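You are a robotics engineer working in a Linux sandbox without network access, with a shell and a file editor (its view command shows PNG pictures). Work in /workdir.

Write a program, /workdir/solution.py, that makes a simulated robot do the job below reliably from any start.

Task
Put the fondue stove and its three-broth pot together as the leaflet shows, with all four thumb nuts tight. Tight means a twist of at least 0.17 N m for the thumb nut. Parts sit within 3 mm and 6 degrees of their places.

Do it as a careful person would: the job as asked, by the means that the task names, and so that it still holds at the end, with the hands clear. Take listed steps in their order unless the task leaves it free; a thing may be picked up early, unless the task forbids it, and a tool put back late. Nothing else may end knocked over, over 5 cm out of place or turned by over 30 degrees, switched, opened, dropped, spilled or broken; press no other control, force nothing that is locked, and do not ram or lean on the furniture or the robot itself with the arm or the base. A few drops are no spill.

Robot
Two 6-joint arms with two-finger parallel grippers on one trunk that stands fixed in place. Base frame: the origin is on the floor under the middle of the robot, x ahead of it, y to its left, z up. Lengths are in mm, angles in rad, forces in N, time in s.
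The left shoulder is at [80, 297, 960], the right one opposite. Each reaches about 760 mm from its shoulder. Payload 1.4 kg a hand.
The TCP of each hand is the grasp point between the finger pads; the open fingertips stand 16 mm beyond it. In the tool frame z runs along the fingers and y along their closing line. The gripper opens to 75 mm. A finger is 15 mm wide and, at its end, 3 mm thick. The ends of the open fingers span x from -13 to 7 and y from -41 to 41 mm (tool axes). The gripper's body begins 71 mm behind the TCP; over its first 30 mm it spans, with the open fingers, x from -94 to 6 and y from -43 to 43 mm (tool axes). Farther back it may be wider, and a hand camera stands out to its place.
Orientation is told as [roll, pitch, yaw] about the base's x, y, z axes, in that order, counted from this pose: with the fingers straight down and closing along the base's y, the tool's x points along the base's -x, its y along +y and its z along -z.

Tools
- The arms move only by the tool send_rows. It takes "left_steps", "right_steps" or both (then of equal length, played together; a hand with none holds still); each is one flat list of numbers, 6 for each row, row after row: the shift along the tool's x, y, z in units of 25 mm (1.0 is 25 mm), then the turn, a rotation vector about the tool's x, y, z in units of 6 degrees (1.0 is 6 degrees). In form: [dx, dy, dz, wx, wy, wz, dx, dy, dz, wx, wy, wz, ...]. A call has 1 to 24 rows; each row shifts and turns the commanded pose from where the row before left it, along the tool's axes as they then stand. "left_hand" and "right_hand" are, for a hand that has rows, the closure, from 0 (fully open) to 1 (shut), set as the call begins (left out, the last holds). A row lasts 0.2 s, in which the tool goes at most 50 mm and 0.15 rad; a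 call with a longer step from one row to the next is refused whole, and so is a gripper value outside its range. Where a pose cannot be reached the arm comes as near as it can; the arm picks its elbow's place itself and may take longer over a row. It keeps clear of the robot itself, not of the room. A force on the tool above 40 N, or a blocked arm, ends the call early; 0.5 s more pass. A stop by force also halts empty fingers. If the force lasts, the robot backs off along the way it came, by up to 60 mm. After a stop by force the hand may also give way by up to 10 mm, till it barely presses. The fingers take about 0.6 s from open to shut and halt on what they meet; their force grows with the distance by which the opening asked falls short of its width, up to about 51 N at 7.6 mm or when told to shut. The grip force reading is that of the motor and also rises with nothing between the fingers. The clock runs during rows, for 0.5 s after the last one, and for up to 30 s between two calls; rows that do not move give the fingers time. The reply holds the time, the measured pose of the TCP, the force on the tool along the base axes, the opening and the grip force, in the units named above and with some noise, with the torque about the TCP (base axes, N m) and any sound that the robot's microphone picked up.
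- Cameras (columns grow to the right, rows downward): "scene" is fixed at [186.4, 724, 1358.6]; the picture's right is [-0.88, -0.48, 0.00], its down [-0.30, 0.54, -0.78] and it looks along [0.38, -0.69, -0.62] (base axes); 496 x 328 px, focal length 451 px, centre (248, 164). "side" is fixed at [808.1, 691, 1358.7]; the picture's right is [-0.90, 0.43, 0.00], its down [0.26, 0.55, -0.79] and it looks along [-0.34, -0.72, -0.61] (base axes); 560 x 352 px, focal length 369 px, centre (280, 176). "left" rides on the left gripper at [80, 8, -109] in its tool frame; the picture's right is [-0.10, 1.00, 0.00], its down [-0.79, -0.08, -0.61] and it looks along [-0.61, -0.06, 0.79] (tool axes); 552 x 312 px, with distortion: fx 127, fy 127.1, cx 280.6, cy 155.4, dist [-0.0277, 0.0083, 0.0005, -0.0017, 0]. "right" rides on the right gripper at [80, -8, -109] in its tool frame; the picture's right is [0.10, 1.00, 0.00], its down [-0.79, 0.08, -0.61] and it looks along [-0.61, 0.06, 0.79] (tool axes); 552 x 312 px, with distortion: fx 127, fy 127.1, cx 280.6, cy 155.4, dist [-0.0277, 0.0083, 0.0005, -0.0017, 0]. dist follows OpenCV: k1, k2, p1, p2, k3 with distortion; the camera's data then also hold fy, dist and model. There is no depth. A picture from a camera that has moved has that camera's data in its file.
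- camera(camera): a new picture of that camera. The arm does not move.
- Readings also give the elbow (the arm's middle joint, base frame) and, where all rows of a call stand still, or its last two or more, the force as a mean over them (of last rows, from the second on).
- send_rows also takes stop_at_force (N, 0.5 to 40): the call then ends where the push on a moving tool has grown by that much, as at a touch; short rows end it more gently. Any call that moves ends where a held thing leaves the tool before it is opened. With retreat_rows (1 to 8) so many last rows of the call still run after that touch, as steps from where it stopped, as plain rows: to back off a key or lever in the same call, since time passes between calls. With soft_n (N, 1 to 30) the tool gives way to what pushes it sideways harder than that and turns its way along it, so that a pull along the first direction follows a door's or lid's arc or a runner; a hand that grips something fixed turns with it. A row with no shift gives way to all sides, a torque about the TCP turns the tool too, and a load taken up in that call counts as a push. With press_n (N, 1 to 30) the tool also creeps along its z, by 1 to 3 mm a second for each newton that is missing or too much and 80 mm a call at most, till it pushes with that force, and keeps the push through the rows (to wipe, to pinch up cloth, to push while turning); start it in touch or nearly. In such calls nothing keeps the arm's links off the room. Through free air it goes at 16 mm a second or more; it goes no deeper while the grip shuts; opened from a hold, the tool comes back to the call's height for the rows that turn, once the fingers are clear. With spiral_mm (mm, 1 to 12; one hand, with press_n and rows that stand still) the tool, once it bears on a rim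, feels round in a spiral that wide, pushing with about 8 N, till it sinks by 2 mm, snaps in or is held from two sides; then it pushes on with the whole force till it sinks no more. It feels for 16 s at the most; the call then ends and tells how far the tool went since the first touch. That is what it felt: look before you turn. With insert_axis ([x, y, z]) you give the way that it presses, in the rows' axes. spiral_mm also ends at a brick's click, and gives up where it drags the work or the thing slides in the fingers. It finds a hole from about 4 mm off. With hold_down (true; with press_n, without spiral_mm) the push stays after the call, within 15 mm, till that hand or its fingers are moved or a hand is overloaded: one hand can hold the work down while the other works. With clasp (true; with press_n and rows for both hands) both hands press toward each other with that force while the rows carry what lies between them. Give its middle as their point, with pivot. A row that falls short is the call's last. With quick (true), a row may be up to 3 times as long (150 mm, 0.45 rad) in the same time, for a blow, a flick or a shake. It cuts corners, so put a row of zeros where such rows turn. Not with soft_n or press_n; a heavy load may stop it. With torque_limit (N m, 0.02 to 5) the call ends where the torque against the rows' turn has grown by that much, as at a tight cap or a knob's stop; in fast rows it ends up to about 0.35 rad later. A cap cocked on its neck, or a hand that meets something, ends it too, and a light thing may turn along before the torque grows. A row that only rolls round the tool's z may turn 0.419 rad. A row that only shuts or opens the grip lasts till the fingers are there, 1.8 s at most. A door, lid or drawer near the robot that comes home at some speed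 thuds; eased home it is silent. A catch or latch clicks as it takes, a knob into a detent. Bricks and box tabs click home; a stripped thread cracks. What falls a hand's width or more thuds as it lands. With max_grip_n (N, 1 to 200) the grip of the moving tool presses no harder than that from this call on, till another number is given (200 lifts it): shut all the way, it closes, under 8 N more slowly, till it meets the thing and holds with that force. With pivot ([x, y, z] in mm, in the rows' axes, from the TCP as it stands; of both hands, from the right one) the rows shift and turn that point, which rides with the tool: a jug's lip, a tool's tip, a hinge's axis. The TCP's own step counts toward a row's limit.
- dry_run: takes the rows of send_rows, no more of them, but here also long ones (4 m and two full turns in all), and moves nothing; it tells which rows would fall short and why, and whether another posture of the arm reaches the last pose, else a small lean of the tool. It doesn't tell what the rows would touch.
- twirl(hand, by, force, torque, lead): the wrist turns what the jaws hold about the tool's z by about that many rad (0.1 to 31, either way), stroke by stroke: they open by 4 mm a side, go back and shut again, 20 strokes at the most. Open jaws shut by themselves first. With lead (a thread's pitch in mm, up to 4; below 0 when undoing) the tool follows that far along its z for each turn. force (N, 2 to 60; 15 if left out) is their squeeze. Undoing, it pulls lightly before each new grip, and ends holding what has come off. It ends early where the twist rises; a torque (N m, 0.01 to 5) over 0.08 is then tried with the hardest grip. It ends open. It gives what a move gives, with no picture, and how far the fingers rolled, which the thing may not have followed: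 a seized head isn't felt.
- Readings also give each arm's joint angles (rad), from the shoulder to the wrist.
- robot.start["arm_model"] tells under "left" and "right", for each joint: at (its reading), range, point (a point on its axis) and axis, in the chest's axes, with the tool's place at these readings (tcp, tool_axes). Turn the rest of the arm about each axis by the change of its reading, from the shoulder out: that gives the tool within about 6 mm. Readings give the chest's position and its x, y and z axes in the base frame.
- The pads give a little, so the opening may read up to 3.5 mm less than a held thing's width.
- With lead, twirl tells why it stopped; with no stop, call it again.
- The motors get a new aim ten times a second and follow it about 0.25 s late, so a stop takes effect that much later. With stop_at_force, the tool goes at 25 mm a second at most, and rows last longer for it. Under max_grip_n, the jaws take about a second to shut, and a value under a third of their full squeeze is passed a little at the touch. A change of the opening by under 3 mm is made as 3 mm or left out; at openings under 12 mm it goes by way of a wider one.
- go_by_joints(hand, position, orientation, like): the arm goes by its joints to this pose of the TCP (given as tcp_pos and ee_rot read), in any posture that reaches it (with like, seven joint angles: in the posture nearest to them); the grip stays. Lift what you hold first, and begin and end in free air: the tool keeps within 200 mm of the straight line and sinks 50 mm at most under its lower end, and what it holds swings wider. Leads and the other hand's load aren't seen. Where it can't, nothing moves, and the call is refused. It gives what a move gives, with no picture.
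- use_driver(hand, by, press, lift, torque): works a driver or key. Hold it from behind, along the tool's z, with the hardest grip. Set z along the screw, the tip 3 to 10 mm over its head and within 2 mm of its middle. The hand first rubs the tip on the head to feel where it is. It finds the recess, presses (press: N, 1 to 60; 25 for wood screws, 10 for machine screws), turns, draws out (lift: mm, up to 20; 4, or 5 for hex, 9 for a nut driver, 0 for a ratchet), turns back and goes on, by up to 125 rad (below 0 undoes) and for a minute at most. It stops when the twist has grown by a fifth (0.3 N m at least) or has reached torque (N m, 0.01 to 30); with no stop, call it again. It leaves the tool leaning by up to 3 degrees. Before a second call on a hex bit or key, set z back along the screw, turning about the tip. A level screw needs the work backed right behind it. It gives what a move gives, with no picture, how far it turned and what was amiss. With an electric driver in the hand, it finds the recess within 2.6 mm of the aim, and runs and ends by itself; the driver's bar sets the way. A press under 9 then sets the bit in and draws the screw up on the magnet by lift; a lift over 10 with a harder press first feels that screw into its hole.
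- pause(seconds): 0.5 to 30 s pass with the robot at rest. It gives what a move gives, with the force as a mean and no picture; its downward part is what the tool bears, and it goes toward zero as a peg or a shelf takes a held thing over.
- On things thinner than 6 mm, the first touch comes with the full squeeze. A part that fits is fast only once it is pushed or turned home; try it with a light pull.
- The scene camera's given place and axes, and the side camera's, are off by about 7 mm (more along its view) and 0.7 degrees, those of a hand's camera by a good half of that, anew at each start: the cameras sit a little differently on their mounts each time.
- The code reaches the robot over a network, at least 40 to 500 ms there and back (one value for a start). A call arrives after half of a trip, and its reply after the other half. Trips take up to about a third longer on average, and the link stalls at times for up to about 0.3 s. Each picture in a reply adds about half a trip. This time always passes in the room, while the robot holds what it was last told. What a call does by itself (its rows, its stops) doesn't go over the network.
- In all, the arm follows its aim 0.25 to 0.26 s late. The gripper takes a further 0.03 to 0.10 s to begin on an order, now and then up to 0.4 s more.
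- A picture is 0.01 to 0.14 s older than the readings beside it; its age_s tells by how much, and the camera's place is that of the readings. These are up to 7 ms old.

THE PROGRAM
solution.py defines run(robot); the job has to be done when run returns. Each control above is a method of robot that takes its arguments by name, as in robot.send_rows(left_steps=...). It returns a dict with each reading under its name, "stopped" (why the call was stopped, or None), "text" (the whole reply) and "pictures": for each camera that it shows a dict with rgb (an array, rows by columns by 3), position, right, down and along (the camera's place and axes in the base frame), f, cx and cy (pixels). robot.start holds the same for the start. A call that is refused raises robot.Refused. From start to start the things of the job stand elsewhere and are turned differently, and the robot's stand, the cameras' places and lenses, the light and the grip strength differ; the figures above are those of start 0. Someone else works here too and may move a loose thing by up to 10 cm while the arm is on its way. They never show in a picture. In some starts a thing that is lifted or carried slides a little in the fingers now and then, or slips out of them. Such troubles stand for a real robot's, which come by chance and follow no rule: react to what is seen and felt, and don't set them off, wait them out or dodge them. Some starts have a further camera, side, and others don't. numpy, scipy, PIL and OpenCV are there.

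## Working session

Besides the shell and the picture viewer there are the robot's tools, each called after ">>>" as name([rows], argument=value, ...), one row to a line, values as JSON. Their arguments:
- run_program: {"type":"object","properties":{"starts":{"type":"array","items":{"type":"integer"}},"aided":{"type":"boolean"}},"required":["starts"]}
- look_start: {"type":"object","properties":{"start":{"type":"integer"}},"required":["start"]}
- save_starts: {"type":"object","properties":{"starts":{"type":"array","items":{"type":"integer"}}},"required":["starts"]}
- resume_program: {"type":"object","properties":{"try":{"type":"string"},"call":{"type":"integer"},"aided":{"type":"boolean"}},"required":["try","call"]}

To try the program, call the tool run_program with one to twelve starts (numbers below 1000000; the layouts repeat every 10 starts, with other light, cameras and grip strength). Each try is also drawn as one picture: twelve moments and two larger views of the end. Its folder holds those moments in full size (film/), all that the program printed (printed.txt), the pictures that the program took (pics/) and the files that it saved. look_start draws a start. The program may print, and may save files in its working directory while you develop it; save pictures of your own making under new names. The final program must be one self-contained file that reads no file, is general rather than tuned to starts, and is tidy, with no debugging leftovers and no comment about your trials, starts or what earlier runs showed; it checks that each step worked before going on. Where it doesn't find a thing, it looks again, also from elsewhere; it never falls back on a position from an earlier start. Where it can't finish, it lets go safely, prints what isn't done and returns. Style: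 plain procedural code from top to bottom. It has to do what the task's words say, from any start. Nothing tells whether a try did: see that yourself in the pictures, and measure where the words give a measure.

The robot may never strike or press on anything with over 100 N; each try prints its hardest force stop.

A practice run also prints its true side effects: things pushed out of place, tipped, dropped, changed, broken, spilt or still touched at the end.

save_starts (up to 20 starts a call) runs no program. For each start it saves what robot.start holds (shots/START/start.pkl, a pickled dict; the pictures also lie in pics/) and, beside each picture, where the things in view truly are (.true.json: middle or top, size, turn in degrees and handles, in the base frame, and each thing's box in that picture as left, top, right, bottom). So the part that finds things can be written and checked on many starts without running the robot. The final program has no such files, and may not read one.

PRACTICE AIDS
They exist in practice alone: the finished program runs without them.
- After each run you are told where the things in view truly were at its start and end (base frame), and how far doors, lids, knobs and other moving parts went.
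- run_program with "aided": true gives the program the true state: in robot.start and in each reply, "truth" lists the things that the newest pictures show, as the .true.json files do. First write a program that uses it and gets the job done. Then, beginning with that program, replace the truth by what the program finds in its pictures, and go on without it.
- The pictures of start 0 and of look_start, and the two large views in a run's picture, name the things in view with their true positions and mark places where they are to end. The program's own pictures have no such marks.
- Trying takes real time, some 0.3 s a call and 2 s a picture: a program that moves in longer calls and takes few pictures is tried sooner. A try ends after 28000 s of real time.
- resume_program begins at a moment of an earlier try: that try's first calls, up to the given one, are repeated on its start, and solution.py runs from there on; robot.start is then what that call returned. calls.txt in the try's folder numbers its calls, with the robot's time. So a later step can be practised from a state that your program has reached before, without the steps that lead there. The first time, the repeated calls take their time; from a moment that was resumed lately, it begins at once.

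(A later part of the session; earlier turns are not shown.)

```bash
cd /workdir; cat src/a_math.py src/d_arm.py
```

```text
import cv2
import numpy as np
from scipy import ndimage
from scipy.spatial import ConvexHull, cKDTree
from scipy.spatial.transform import Rotation

# ---------------------------------------------------------------- frames

DEG = np.pi / 180
UP = np.array([0.0, 0.0, 1.0])
TABLE = 740.0
FINGERS_DOWN = np.diag([-1.0, 1.0, -1.0])


def check(condition, trouble):
    if not condition:
        raise RuntimeError(trouble)


def rot(vector):
    vector = np.array(vector, float)
    return Rotation.from_rotvec(vector.reshape(-1, 3)).as_matrix().reshape(vector.shape + (3,))


def rotvec(matrix):
    return Rotation.from_matrix(matrix[..., :3, :3]).as_rotvec()


def frame(position=(0, 0, 0), axes=np.eye(3)):
    position = np.asarray(position, float)
    pose = np.zeros(np.broadcast_shapes(position.shape[:-1], axes.shape[:-2]) + (4, 4))
    pose[..., :3, :3], pose[..., :3, 3], pose[..., 3, 3] = axes, position, 1
    return pose


def squared(axes):
    u, _, vt = np.linalg.svd(np.column_stack(axes))
    return u @ vt


def upright(x, y, z, yaw=0.0):
    return frame((x, y, z), rot(UP * yaw))


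def inv(pose):
    return np.linalg.inv(pose)


def apply(pose, points):
    return np.asarray(points, float) @ pose[:3, :3].T + pose[:3, 3]


def nudged(pose, step):
    """The pose shifted by step[:3] and turned about its own origin by step[3:], in base axes."""
    return frame(pose[..., :3, 3] + step[..., :3], rot(step[..., 3:]) @ pose[..., :3, :3])


def gap(pose, other):
    """The step that nudges other onto pose."""
    turn = pose[..., :3, :3] @ np.swapaxes(other[..., :3, :3], -1, -2)
    return np.concatenate([pose[..., :3, 3] - other[..., :3, 3], rotvec(turn)], -1)


def shifted(pose, shift):
    return frame(pose[..., :3, 3] + shift, pose[..., :3, :3])


def skew(vector):
    return np.cross(np.eye(3), vector)


def adjoint(pose):
    """Takes a small shift and turn in a pose's own axes to the same motion about the base frame's origin."""
    axes = pose[:3, :3]
    return np.block([[axes, skew(pose[:3, 3]) @ axes], [np.zeros((3, 3)), axes]])


def yaw_of(pose):
    return np.arctan2(pose[1, 0] - pose[0, 1], pose[0, 0] + pose[1, 1])


def lean_of(pose):
    return np.arccos(np.clip(pose[..., 2, 2], -1, 1))


def wrap(angle, period=2 * np.pi):
    return (angle + period / 2) % period - period / 2


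def norm(vectors):
    return np.linalg.norm(vectors, axis=-1)


def unit(vectors):
    return vectors / np.maximum(norm(vectors), 1e-9)[..., None]


def heading(angle):
    return np.stack([np.cos(angle), np.sin(angle), np.zeros_like(angle, float)], -1)


def bearing(vectors):
    return np.arctan2(vectors[..., 1], vectors[..., 0])


def aimed(course, tilt):
    """The tool's axes with the jaws closing level and the fingers leaning by tilt toward the course."""
    course, tilt = np.broadcast_arrays(course, tilt)
    return rot(np.multiply.outer(course, UP)) @ rot(np.multiply.outer(tilt, [0, -1, 0])) @ FINGERS_DOWN

# ---------------------------------------------------------------- arms

JOINTS = [0, 1, 3, 4, 5, 6]
LEVER = np.array([1, 1, 1, 200, 200, 200.0])
SIDES = {"left": 1, "right": -1}
WORLD = {}
ARMS = {}


def make_arm(start, name):
    model = start["arm_model"][name]
    chest = frame(start["chest position"], squared(start["chest axes"]))
    points = apply(chest, model["point"])[JOINTS]
    axes = unit(np.array(model["axis"])[JOINTS] @ chest[:3, :3].T)
    twists = np.zeros((6, 4, 4))
    for twist, point, axis in zip(twists, points, axes):
        twist[:3, :3], twist[:3, 3] = skew(axis), np.cross(point, axis)
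    at = np.array(model["at"])[JOINTS]
    return {"name": name, "points": points, "axes": axes, "joints": twists, "at": at,
            "range": np.array(model["range"])[JOINTS].T, "tool": chest @ frame(model["tcp"], squared(model["tool_axes"])),
            "angles": at.copy(), "opening": 75, "load": None, "errors": np.zeros(6), "play": np.eye(4),
            "aim": at.copy(), "way": np.zeros(6), "lag": np.outer([0, 1], [0.1, 0.3, 0.3, 0.8, 0.5, 0.6]) * DEG,
            "lag_cov": np.tile(np.diag([0.3, 0.4]) ** 2, (6, 1, 1)) * DEG ** 2}


def forward(arm, angles):
    """The TCP's pose and the joints' points and axes, for one set of joint angles or many."""
    pose, points, axes = np.eye(4) * np.ones(np.shape(angles)[:-1] + (1, 1)), [], []
    for k, twist in enumerate(arm["joints"]):
        points.append(pose[..., :3, :3] @ arm["points"][k] + pose[..., :3, 3])
        axes.append(pose[..., :3, :3] @ arm["axes"][k])
        turn = (angles[..., k] - arm["at"][k])[..., None, None]
        pose = pose @ (np.eye(4) + np.sin(turn) * twist + (1 - np.cos(turn)) * twist @ twist)
    return pose @ arm["tool"], np.stack(points, -2), np.stack(axes, -2)


def inverse(arm, poses, guess=None, rounds=25):
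    """The joint angles for TCP poses, and by how many mm they miss."""
    angles = np.ones(poses.shape[:-2] + (1,)) * (arm["at"] if guess is None else guess)
    if guess is None:
        turn = bearing(poses[..., :3, 3] - 240 * poses[..., :3, 2] - arm["points"][0])
        angles[..., 0] += wrap(turn - bearing(arm["points"][3] - arm["points"][0])) * arm["axes"][0, 2]
    for _ in range(rounds):
        pose, points, axes = forward(arm, angles)
        turn = np.cross(pose[..., :3, :3], poses[..., :3, :3], axis=-2).sum(-1) / 2
        miss = np.concatenate([poses[..., :3, 3] - pose[..., :3, 3], turn], -1) * LEVER
        if norm(miss).max() < 0.005:
            break
        slopes = np.concatenate([np.cross(axes, pose[..., None, :3, 3] - points), axes], -1) * LEVER
        step = np.linalg.solve(slopes @ np.swapaxes(slopes, -1, -2) + 30 * np.eye(6), slopes @ miss[..., None])[..., 0]
        angles = np.clip(angles + step / np.maximum(1, np.abs(step).max(-1, keepdims=True) / 0.3), *arm["range"])
    return angles, norm(miss)


def tool(arm, angles=None):
    """Where the TCP truly is, as far as the pictures have told."""
    return forward(arm, (arm["angles"] if angles is None else angles) + arm["errors"])[0] @ arm["play"]


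def solve(arm, poses, guess=None):
    """The joint readings at which the TCP truly has these poses, and by how many mm they miss."""
    angles, miss = inverse(arm, poses @ inv(arm["play"]), guess)
    return angles - arm["errors"], miss


def take_readings(reply):
    WORLD["reply"] = reply
    for name, arm in ARMS.items():
        axes = Rotation.from_euler("xyz", reply[name + "_ee_rot"]).as_matrix() @ FINGERS_DOWN
        arm["angles"] = inverse(arm, frame(reply[name + "_tcp_pos"], axes), np.array(reply[name + "_joint angles"])[JOINTS])[0]
        arm["width"] = reply[name + "_gripper_width"]


def rows_along(arm, track):
    """The rows that lead an arm along joint angles; each joint is told to run ahead by what its friction costs."""
    rows, pose = [], arm["told"]
    for angles in track:
        arm["way"] = np.clip(arm["way"] + (angles - arm["aim"]) / (0.04 * DEG), -1, 1)
        arm["aim"] = angles
        ahead = forward(arm, angles + arm["lag"][0] + arm["lag"][1] * arm["way"])[0]
        step = inv(pose) @ ahead
        row = np.r_[step[:3, 3], rotvec(step)]
        row /= max(1, norm(row[:3]) / 49, norm(row[3:]) / 0.148)
        pose = pose @ frame(row[:3], rot(row[3:]))
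        rows += [float(x) for x in np.r_[row[:3] / 25, row[3:] / (6 * DEG)]]
    arm["told"] = pose
    return rows


def learn_lag(arm, travel):
    """Refines, after a move in free air, each joint's sag under load and its friction's dead band."""
    lag = inverse(arm, arm["told"], arm["angles"])[0] - arm["angles"]
    for k, cov in enumerate(arm["lag_cov"]):
        cov[0, 0] += (0.03 * DEG) ** 2 + (0.004 * norm(travel)) ** 2
        cov[1, 1] += (0.01 * DEG) ** 2 + (0.002 * norm(travel)) ** 2
        if abs(travel[k]) > 0.15 * DEG and abs(lag[k]) < 5 * DEG:
            sense = np.array([1, arm["way"][k]])
            gain = cov @ sense / (sense @ cov @ sense + (0.15 * DEG) ** 2)
            arm["lag"][:, k] += gain * (lag[k] - sense @ arm["lag"][:, k])
            cov -= np.outer(gain, sense @ cov)
    arm["lag"][1] = np.maximum(arm["lag"][1], 0.03 * DEG)


def start_afresh(arm):
    """After a stop the robot's commanded pose is the measured one."""
    arm["aim"], arm["way"], arm["told"] = arm["angles"], np.zeros(6), forward(arm, arm["angles"])[0]


def holding(arm):
    return arm["load"] is not None and abs(arm["width"] - arm["held"]) < max(0.6 * arm["held"], 0.5)


def play(tracks, opening=None, **options):
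    """Leads arms along tracks of joint angles. Tells whether a limit on torque ended the move."""
    count = max(len(track) for track in tracks.values()) + 1
    for first in range(0, count, 24):
        orders = dict(options)
        for name, track in tracks.items():
            numbers = np.minimum(np.arange(first, min(first + 24, count)), len(track) - 1)
            orders[name + "_steps"] = rows_along(ARMS[name], np.asarray(track)[numbers])
            if opening is not None:
                ARMS[name]["opening"] = opening
                orders[name + "_hand"] = 1 - opening / 75
        reply = WORLD["robot"].send_rows(**orders)
        take_readings(reply)
        for name in tracks if reply["stopped"] or "out of reach" in reply["text"] else ():
            start_afresh(ARMS[name])
        for name in tracks:
            check(not ARMS[name]["load"] or holding(ARMS[name]), f"a part slipped out of the {name} hand")
        if reply["stopped"]:
            check("torque" in reply["stopped"], reply["stopped"])
            return True
    return False


def between(poses, pace):
    """Poses along straight lines through the given ones, at most pace mm apart; a turn counts at a lever."""
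    steps = []
    for start, end in zip(poses[:-1], poses[1:]):
        step = gap(end, start)
        count = int(max(norm(step[:3]), 280 * norm(step[3:])) / pace) + 1
        steps.append(nudged(start, np.outer(np.arange(1, count + 1) / count, step)))
    return np.concatenate(steps)


def follow(tracks, free=True, **options):
    """Leads hands from where they are along tracks; free tells that they touch nothing."""
    before = {name: ARMS[name]["angles"] for name in tracks}
    for name in tracks:
        ARMS[name]["aim"] = before[name]
    stopped = play(tracks, **options)
    for name in tracks if free and not stopped else ():
        learn_lag(ARMS[name], ARMS[name]["angles"] - before[name])
    return stopped


def glide(goals, pace=30, **options):
    """Moves hands, each through its list of poses."""
    return follow({name: solve(ARMS[name], between([tool(ARMS[name])] + list(poses), pace), ARMS[name]["angles"])[0]
                   for name, poses in goals.items()}, **options)


def settle(arm, goal, slack, tries=4):
    """Brings the TCP to a pose in small steps, till it is within so many mm of it."""
    for _ in range(tries):
        if norm(gap(goal, tool(arm)) * [1, 1, 0.5, 60, 60, 60]) < slack:
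            break
        glide({arm["name"]: [goal]}, pace=8)


def creep(arm, point, shift):
    """Shifts a point that rides with the hand by a few mm. Only the first three joints turn, as they stick least."""
    _, points, axes = forward(arm, arm["angles"] + arm["errors"])
    slopes = np.cross(axes[:3], point - points[:3])
    step = np.linalg.solve(slopes @ slopes.T + 100 * np.eye(3), slopes @ shift)
    step[(step * arm["way"][:3] < 0) & (np.abs(step) * norm(slopes) < 0.35)] = 0
    arm["aim"] = inverse(arm, arm["told"], arm["angles"])[0] - arm["lag"][0] - arm["lag"][1] * arm["way"]
    play({arm["name"]: [arm["aim"] + np.r_[step, 0, 0, 0]]})


def feel_round(arm):
    """Lets the robot press the held part lightly on a rim and feel round in a spiral for the way in."""
    down = [float(x) for x in -tool(arm)[2, :3]]
    take_readings(WORLD["robot"].send_rows(**{arm["name"] + "_steps": [0.0] * 12}, press_n=2, spiral_mm=5, insert_axis=down))
    start_afresh(arm)
    check(holding(arm), f"a part slipped out of the {arm['name']} hand")


def set_jaws(arm, opening):
    arm["opening"] = opening
    reply = WORLD["robot"].send_rows(**{arm["name"] + "_steps": [0.0] * 6, arm["name"] + "_hand": 1 - opening / 75})
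    take_readings(reply)
    if reply["stopped"]:
        start_afresh(arm)


def connect(robot):
    WORLD.clear()
    WORLD["robot"] = robot
    for name in SIDES:
        ARMS[name] = make_arm(robot.start, name)
    take_readings(robot.start)
    for arm in ARMS.values():
        start_afresh(arm)
```

```bash
cd /workdir; cat src/g_plan.py
```

```text
# ---------------------------------------------------------------- planning

COURSES = np.arange(36) * 10 * DEG
TILTS = np.arange(0, 71, 5) * DEG


def skin(shape):
    """Points all over a shape."""
    points = []
    for solid in shape:
        points += [np.linspace(a, b, int(norm(b - a) / 5) + 2) for a, b in solid.get("edges", ())]
        for a, b in zip(solid.get("profile", ())[:-1], solid.get("profile", ())[1:]):
            for radius, z in np.linspace(a, b, int(norm(b - a) / 10) + 2):
                angles = np.linspace(0, 2 * np.pi, int(1.2 * radius) + 5, endpoint=False)
                points.append(solid["at"] + UP * z + radius * heading(angles))
    return np.unique(np.concatenate(points).round(1), axis=0)


SKINS = {kind: skin(shape) for kind, shape in SHAPES.items()}


def hand_blocks(arm, opening, load=None):
    """The convex solids of a hand, and of the part that it holds, in the tool's frame."""
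    blocks = [block(solid["corners"] + (0, side * opening / 2, 0), "blind") for side in (-1, 1) for solid in FINGERS[side]]
    blocks += HAND + HAND_CAMERA[SIDES[arm["name"]]]
    if load:
        points = apply(load["offset"], SKINS[load["kind"]])
        ways = np.array(np.meshgrid(*[(-1, 0, 1)] * 3)).reshape(3, -1).T @ load["offset"][:3, :3].T
        blocks.append(block(points[np.unique((points @ ways.T).argmax(0))], "blind"))
    return blocks


def clearances(poses, blocks, things):
    """How near the blocks come, at each of the poses, to each of the things."""
    result = np.full((len(poses), len(things)), 25.0)
    corners = np.concatenate([solid["corners"] for solid in blocks])
    low, high = corners.min(0) - 25, corners.max(0) + 25
    floor = (poses[:, 2, :3] @ corners.T).min(1) + poses[:, 2, 3] - 25
    for k, thing in enumerate(things):
        points = apply(pose_of(thing), SKINS[thing["kind"]])
        near = np.flatnonzero((floor < points[:, 2].max()) & (norm(poses[:, :2, 3] - points[:, :2].mean(0)) < 330))
        local = ((points - poses[near, None, :3, 3]) @ poses[near, :3, :3]).astype(np.float32)
        rows, columns = np.nonzero(np.all((local > low) & (local < high), -1) & (points[:, 2] > floor[near, None]))
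        local = local[rows, columns].T
        apart = np.min([(solid["planes"][:, :3] @ local + solid["planes"][:, 3:]).max(0) for solid in blocks], 0)
        np.minimum.at(result[:, k], near[rows], apart)
    return result


def strain(arm, poses):
    """The cost of the arm's posture for each of the poses: it grows near full stretch and near the joints' stops."""
    cost = np.full(poses.shape[:-2], np.inf)
    near = norm(poses[..., :3, 3] - 240 * poses[..., :3, 2] - arm["points"][1]) < 620
    if near.any():
        angles, miss = solve(arm, poses[near])
        _, points, axes = forward(arm, angles)
        upper, lower = (np.cross(points[:, k + 1] - points[:, k], axes[:, 1]) for k in (1, 2))
        slack = norm(upper) + norm(lower) - norm(upper + lower)
        room = np.minimum(angles - arm["range"][0], arm["range"][1] - angles).min(1) / DEG
        cost[near] = np.where((miss < 0.3) & (slack > 3) & (room > 3), 2 * np.exp(-slack / 14) + 3 * np.exp(-room / 8), np.inf)
    return cost


def trespass(poses, blocks):
    """The cost of coming near the table or the robot's stand, or of reaching out beyond the patch where the parts lay."""
    corners = np.concatenate([solid["corners"] for solid in blocks[2:3] + blocks[5:6] + HAND + blocks[8:10]])
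    world = poses[:, None, :3, 3] + corners @ np.swapaxes(poses[:, :3, :3], 1, 2)
    low, high = WORLD["patch"]
    beyond = np.maximum(np.maximum(low[1] - world[..., 1], world[..., 1] - high[1] - 40), world[..., 0] - high[0]).max(1)
    height = world[..., 2].min(1) - TABLE
    off_stand = np.maximum(world[..., 0] - 190, world[..., 2] - 970).min(1) > 0
    tips = (poses[:, 2, :3] @ np.r_[blocks[0]["corners"], blocks[3]["corners"]].T).min(1) + poses[:, 2, 3] - TABLE
    return np.where((height > 8) & (tips > 0.3) & off_stand, 0.03 * np.maximum(beyond, 0) + 3 * np.exp(-height / 8), np.inf)


def room_needed(thing, own):
    """Small parts that stand loose are given a wide berth; the part in question and the stove need less."""
    return -1.0 if thing is own else 0.0 if on_stove(thing) else 7.0 if thing["kind"] == "leg" else 3.0


def on_stove(part):
    return part["kind"] == "base" or part["carrier"] is PARTS[0]


def pose_costs(arm, poses, opening, things, own, rise):
    """What it costs to come down by rise to each of the poses; infinite where the hand would touch something."""
    cost = np.maximum(strain(arm, poses), strain(arm, shifted(poses, UP * rise)))
    blocks, possible = hand_blocks(arm, opening), np.isfinite(cost)
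    apart = np.min([clearances(shifted(poses[possible], UP * z), blocks, things) for z in (0, 18, 40)], 0)
    spare = apart - [room_needed(thing, own) for thing in things]
    weights = np.array([2 if thing is own else 4 for thing in things])
    cost[possible] += trespass(poses[possible], blocks) + np.where(spare > 0, weights * np.exp(-np.abs(spare) / 4), np.inf).sum(1)
    return cost


def grips_of(grip, tilts=TILTS):
    """The ways to hold a part, as TCP poses in its frame: by course, tilt and side."""
    course, tilt, side = np.meshgrid(COURSES, tilts, [-1, 1] if "wall" in grip else [0], indexing="ij")
    bite = 16 - min((grip["top"] - grip["low"]) / 2, 14)
    place = np.stack([-bite * np.sin(tilt) - np.cos(tilt), side * grip.get("wall", 0),
                      grip["low"] + 16 * np.cos(tilt) + 7 * np.abs(np.sin(tilt))], -1)
    return frame(axes=rot(np.multiply.outer(course, UP))) @ frame(place, aimed(0, tilt))


def hooks_of(grip):
    """The TCP's poses, in a hollow part's frame, with the shut fingertips just behind its near wall."""
    course, tilt = np.meshgrid(COURSES, TILTS[:12], indexing="ij")
    tip = np.stack([grip["width"] / 2 - grip["wall"] + 5 + 7 * np.tan(tilt), 0 * tilt, 0 * tilt + grip["top"] - 7], -1)
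    return frame(axes=rot(np.multiply.outer(course, UP))) @ frame(tip, aimed(0, tilt)) @ frame((-7, 0, -16))


HOLDS = {kind: grips_of(grip) for kind, grip in GRIPS.items()}
LYING_HOLDS = grips_of(dict(low=52, top=63), np.radians([-80, -70, -60, -50, -40, -30, 30, 40, 50, 55, 60, 65]))
OTHER_END = frame((0, 0, 80), rot((np.pi, 0, 0)))


def lying(part):
    return part["kind"] == "leg" and abs(pose_of(part)[2, 2]) < 0.6


def known_parts(*but):
    return [part for part in PARTS if part["found"] and not any(part is other for other in but)]


def repetition(poses):
    """The cost of poses that are like those already tried for this step."""
    return sum(2 * np.exp(-(norm((poses - tried)[..., :3, 3]) / 25) ** 2 - (norm((poses - tried)[..., :3, 2]) / 0.25) ** 2)
               for tried in WORLD["tried"])


def pick_costs(part, holds, opening=None):
    """By arm, the cost of each way to take hold of a part where it is."""
    poses = pose_of(part) @ holds
    extra = 0.6 * (160 * DEG - lean_of(poses)) ** 2 + repetition(poses)
    return {name: pose_costs(arm, poses, opening or GRIPS[part["kind"]]["opening"], known_parts(), part, 45) + extra
            for name, arm in ARMS.items()}


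def place_costs(part, holds, goal, rise):
    """By arm, the cost of each way to hold a part at a goal."""
    return {name: pose_costs(arm, goal @ holds, GRIPS[part["kind"]]["opening"], known_parts(part), part, rise)
            for name, arm in ARMS.items()}


def least(costs):
    return min(cost.min() for cost in costs.values())


def cheapest(plans):
    return min(plans, key=lambda plan: plan["cost"], default={"cost": np.inf})


def best_of(poses, cost):
    return poses[np.unravel_index(cost.argmin(), cost.shape)]


def best_transfer(part, holds, picks, places, goal, period):
    """The cheapest grip that serves at both ends; the goal may be turned by any multiple of the period."""
    plans = []
    for name, place in places.items():
        for turn in range(0, len(COURSES), max(period // 10, 1)):
            cost = picks[name] + np.roll(place, -turn, 0)
            plans.append({"cost": cost.min(), "move": "park", "part": part, "arm": ARMS[name], "grip": best_of(holds, cost),
                          "goal": goal @ upright(0, 0, 0, COURSES[turn])})
    return cheapest(plans)


def resampled(track, marks, wanted):
    return np.stack([np.interp(wanted, marks, angles) for angles in track.T], 1)


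def paced(arm, track, pace):
    """The same track of joint angles in steps of at most so many mm."""
    poses = tool(arm, track)
    steps = gap(poses[1:], poses[:-1])
    marks = np.r_[0, np.cumsum(np.maximum(norm(steps[:, :3]), 280 * norm(steps[:, 3:])) + 1e-6)]
    return resampled(track, marks, np.linspace(0, marks[-1], int(marks[-1] / pace) + 2)[1:])


def route(arm, goal):
    """A track of joint angles to the goal, as clear of the parts as can be. What is out of reach on the way is cut short."""
    start, last = tool(arm), solve(arm, goal)[0]
    blocks, things = hand_blocks(arm, max(arm["width"], arm["opening"]), arm["load"]), known_parts(arm["load"])
    best = np.inf, None
    for rise in (0, 30, 60, 100, 150, 200):
        for pull in (0, 50, 110):
            cost, top = 0.004 * (rise + pull), max(start[2, 3], goal[2, 3]) + rise
            if cost > best[0]:
                continue
            ends = [[pose, shifted(pose, UP * min(top - pose[2, 3], 90 - pull / 2)),
                     shifted(pose, UP * (top - pose[2, 3]) + pull * heading(bearing(arm["points"][0] - pose[:3, 3])))]
                    for pose in (start, goal)]
            track, miss = solve(arm, between(ends[0] + ends[1][::-1], 15), arm["angles"])
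            track = np.vstack([arm["angles"], track[miss < 1], last])
            poses = tool(arm, paced(arm, track, 15))
            spare = clearances(poses, blocks, things).min(1)
            cost += 5 * np.sum(np.exp(-spare / 4) - np.exp(-25 / 4)) + np.minimum(trespass(poses, blocks), 500).mean()
            cost += 0.1 * np.minimum(strain(arm, poses), 10).sum() + 0.1 * np.sum(miss >= 1)
            best = min(best, (cost, track), key=lambda pair: pair[0])
    return paced(arm, best[1], 30)


def room_round(places, *but):
    """How far places on the table are from the nearest part."""
    return cKDTree(np.concatenate([apply(pose_of(other), SKINS[other["kind"]])[:, :2]
                                   for other in known_parts(*but)])).query(places[:, :2])[0]


def free_spots(part, reach, cost_of):
    """A few places on the table with so much room round them, well apart and the cheapest first."""
    spots = lattice(*WORLD["patch"], 10)[:, :2]
    spots = spots[(spots @ WORLD["hull"][:, :2].T + WORLD["hull"][:, 2]).max(1) < -0.7 * reach]
    room = room_round(spots, part) - reach
    costs = np.where(room > 8, cost_of(spots) + 3 * np.exp(-room / 30), np.inf)
    chosen = []
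    while len(chosen) < 8 and np.isfinite(costs.min()):
        chosen.append(spots[costs.argmin()])
        costs[norm(spots - chosen[-1]) < 55] = np.inf
    return [np.r_[spot, 0] for spot in chosen]


def reach_of(part):
    return norm(SKINS[part["kind"]][:, :2]).max()


def stretch_cost(spots, costs, easy=400):
    """A rough cost for getting at spots with the arm that has the best of the given costs."""
    arm = ARMS[min(costs, key=lambda name: costs[name].min())]
    return ((norm(spots - arm["points"][0, :2]) - easy) / 150) ** 2


def best_relay(part, picks, places, goal):
    """The cheapest way to set a part down at a spot from which another grip takes it on to its goal."""
    holds, period, plans = HOLDS[part["kind"]], KINDS[part["kind"]]["period"], []
    for spot in free_spots(part, reach_of(part), lambda spots: stretch_cost(spots, picks) + stretch_cost(spots, places)):
        there = place_costs(part, holds, shifted(STANDING, spot), 45)
        for turn in range(period // 10 or 1):
            turned = {name: np.roll(cost, -turn, 0) for name, cost in there.items()}
            plans.append(best_transfer(part, holds, picks, turned, upright(*spot, COURSES[turn]) @ STANDING, period))
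            plans[-1]["cost"] += best_transfer(part, holds, turned, places, goal, period)["cost"] + 1
    return cheapest(plans)


def place_of(seat):
    """The pose that a seat asks of its part; in a stack, as near to the stove's axis as the part below allows."""
    pose = pose_of(PARTS[0]) @ seat["offset"]
    if seat["on"] != "base":
        pose[:2, 3] += 0.7 * (pose_of(named(seat["on"])[0]) - pose)[:2, 3]
    return pose


def best_hook(part):
    """The cheapest way to hook the fingertips into a hollow part and pull it nearer."""
    hooks = hooks_of(GRIPS[part["kind"]])
    pulls = -45 * heading(COURSES + yaw_of(pose_of(part)))
    room = np.min([room_round(middle_of(part) + share * pulls, part) for share in (0.5, 1)], 0) - KINDS[part["kind"]]["foot"]
    plans = []
    for name, cost in pick_costs(part, hooks, 3).items():
        nearer = pulls @ heading(bearing(ARMS[name]["points"][0] - middle_of(part)))
        cost = cost + np.where((room > 8) & (nearer > 25), 10 - nearer / 10, np.inf)[:, None]
        plans.append({"cost": cost.min(), "move": "hook", "part": part, "arm": ARMS[name], "grip": best_of(hooks, cost),
                      "goal": shifted(pose_of(part), pulls[cost.min(1).argmin()])})
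    return cheapest(plans)


def swung(part, grips, slant):
    """A part's pose after jaws that shut aslant have turned it about the place where they hold it."""
    pivots = frame((pose_of(part) @ grips)[..., :3, 3])
    return pivots @ upright(0, 0, 0, slant) @ inv(pivots) @ pose_of(part)


def best_righting(leg):
    """The cheapest way to stand a fallen leg up; failing that, to lay it where and how that can be done."""
    ways = []
    for end in (np.eye(4), OTHER_END):
        for slant in np.radians([0, -20, 20, -40, 40]):
            holds = inv(pose_of(leg)) @ swung(leg, end @ LYING_HOLDS, slant) @ end @ LYING_HOLDS
            costs = pick_costs(leg, holds, GRIPS["leg"]["opening"] + 40 * abs(slant))
            ways.append(({name: cost + 6 * abs(slant) for name, cost in costs.items()}, {"end": end, "slant": slant}))
    picks = min((costs for costs, _ in ways), key=least)
    stands = [shifted(STANDING, spot) for spot in free_spots(leg, 14, lambda spots: stretch_cost(spots, picks, 520))]
    stands = [(place_costs(leg, LYING_HOLDS, goal, 45), goal) for goal in stands]
    plans = [{**best_transfer(leg, LYING_HOLDS, costs, *stand, 0), **way} for costs, way in ways for stand in stands]
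    for spot in free_spots(leg, 42, lambda spots: stretch_cost(spots, picks, 330))[:4] if cheapest(plans)["cost"] > 12 else ():
        goals = [upright(*spot, yaw) @ LYING for yaw in COURSES[::3]]
        there = [place_costs(leg, LYING_HOLDS, goal, 45) for goal in goals]
        onward = [cheapest(best_transfer(leg, LYING_HOLDS, costs, *stand, 0) for stand in stands)["cost"] for costs in there]
        for k, goal in enumerate(goals):
            plan = cheapest({**best_transfer(leg, LYING_HOLDS, costs, there[k], goal, 360), **way} for costs, way in ways)
            plans.append({**plan, "cost": plan["cost"] + min(onward[k], onward[k - 6]) + 3})
    return cheapest(plans)


def best_move(parts, seat):
    """The cheapest next move of one of the parts toward a seat: straight there, by way of the table or nearer on a hook."""
    if lying(parts[0]):
        return cheapest(best_righting(part) for part in parts)
    kind, goal = seat["kind"], place_of(seat)
    places = place_costs(parts[0], HOLDS[kind], goal, seat["entry"] + 18)
    picks = [pick_costs(part, HOLDS[kind]) for part in parts]
    plan = cheapest({**best_transfer(part, HOLDS[kind], costs, places, goal, KINDS[kind]["period"]), "move": "fit"}
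                    for part, costs in zip(parts, picks))
    costs, part = min(zip(picks, parts), key=lambda pair: least(pair[0]))
    if plan["cost"] > 8 and np.isfinite(least(costs)):
        plan = cheapest([plan, best_relay(part, costs, places, goal)])
    if least(costs) > 8 and "wall" in GRIPS[kind] and not on_stove(part):
        plan = cheapest([plan, best_hook(part)])
    return plan


def best_clearing(parts, seat):
    """The cheapest way to take away a small part that stands in the way of the next move."""
    hindrances = []
    for other in known_parts(*parts):
        if not on_stove(other) and not lying(other) and KINDS[other["kind"]]["foot"] < 30:
            other["found"] = False
            hindrances.append((best_move(parts, seat), other))
            other["found"] = True
    plans = []
    for freed, other in sorted(hindrances, key=lambda pair: pair[0]["cost"])[:2]:
        if not np.isfinite(freed["cost"]):
            break
        holds, offset = HOLDS[other["kind"]], other["offset"]
        picks, busy = pick_costs(other, holds), [middle_of(other), middle_of(freed["part"]), freed["goal"][:3, 3]]
        for spot in free_spots(other, reach_of(other), lambda spots: stretch_cost(spots, picks)
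                               + sum(20 * np.exp(-norm(spots - place[:2]) / 60) for place in busy))[:4]:
            goal = other["offset"] = shifted(STANDING, spot)
            plans.append(best_transfer(other, holds, picks, place_costs(other, holds, goal, 45), goal, 0))
            plans[-1]["cost"] = 0.5 * plans[-1]["cost"] + best_move(parts, seat)["cost"]
            other["offset"] = offset
    return cheapest(plans)


def best_parking(arm):
    """The pose on the table in which a hand can most easily leave what it holds."""
    part = arm["load"]
    spots = free_spots(part, reach_of(part), lambda spots: ((norm(spots - arm["points"][0, :2]) - 450) / 150) ** 2)
    goals = np.array([part["came_from"]] + [upright(*spot, yaw) @ STANDING for spot in spots for yaw in COURSES])
    cost = pose_costs(arm, goals @ inv(part["offset"]), GRIPS[part["kind"]]["opening"], known_parts(part), part, 45)
    return goals[(cost + 2 * (np.arange(len(goals)) > 0)).argmin()]


def best_strokes(nut):
    """The arm, the first grip and the angle of the strokes that turn a nut on its rod farthest for the least cost."""
    plans = []
    for name, cost in place_costs(nut, HOLDS["nut"], pose_of(nut), 30).items():
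        for count in range(3, 14):
            mean = np.mean([np.roll(cost, k, 0) for k in range(count)], 0) + 25 / count + 2 * TILTS[:, None] ** 2
            mean += repetition(pose_of(nut) @ HOLDS["nut"]) / 2
            plans.append({"cost": mean.min(), "arm": ARMS[name], "span": COURSES[count - 1], "grip": best_of(HOLDS["nut"], mean)})
    return cheapest(plans)


# ---------------------------------------------------------------- getting about

# Where the hands wait: x, y, z, course and tilt in degrees.
HOMES = {"left": (270, 420, 1020, 15, 12), "right": (290, -320, 1020, 0, 12)}


def station(x, y, z, course, tilt):
    return frame((x, y, z), aimed(course * DEG, tilt * DEG))


def lead(arm, goal, opening=None):
    """Takes a hand to a pose in free air."""
    for _ in range(3):
        follow({arm["name"]: route(arm, goal)}, opening=opening)
        if norm(gap(goal, tool(arm)) * LEVER) < 40:
            return
    check(False, f"the {arm['name']} hand falls short")


def send_home(arm):
    home = station(*HOMES[arm["name"]])
    if norm(gap(home, tool(arm)) * LEVER) > 40:
        lead(arm, home)


def travel(arm, goal, opening=None):
    """Takes a hand to a pose in free air; the other hand goes out of its way first, unless it grips something."""
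    for other in ARMS.values():
        if other is not arm and other["opening"] > 0:
            send_home(other)
    lead(arm, goal, opening)


def rise(arm, height):
    """Lifts a hand straight up, as far as it can follow."""
    poses = shifted(tool(arm), np.outer(np.linspace(height, 0, 8), UP))
    glide({arm["name"]: [poses[np.argmax(solve(arm, poses, arm["angles"])[1] < 1)]]}, pace=12)
```

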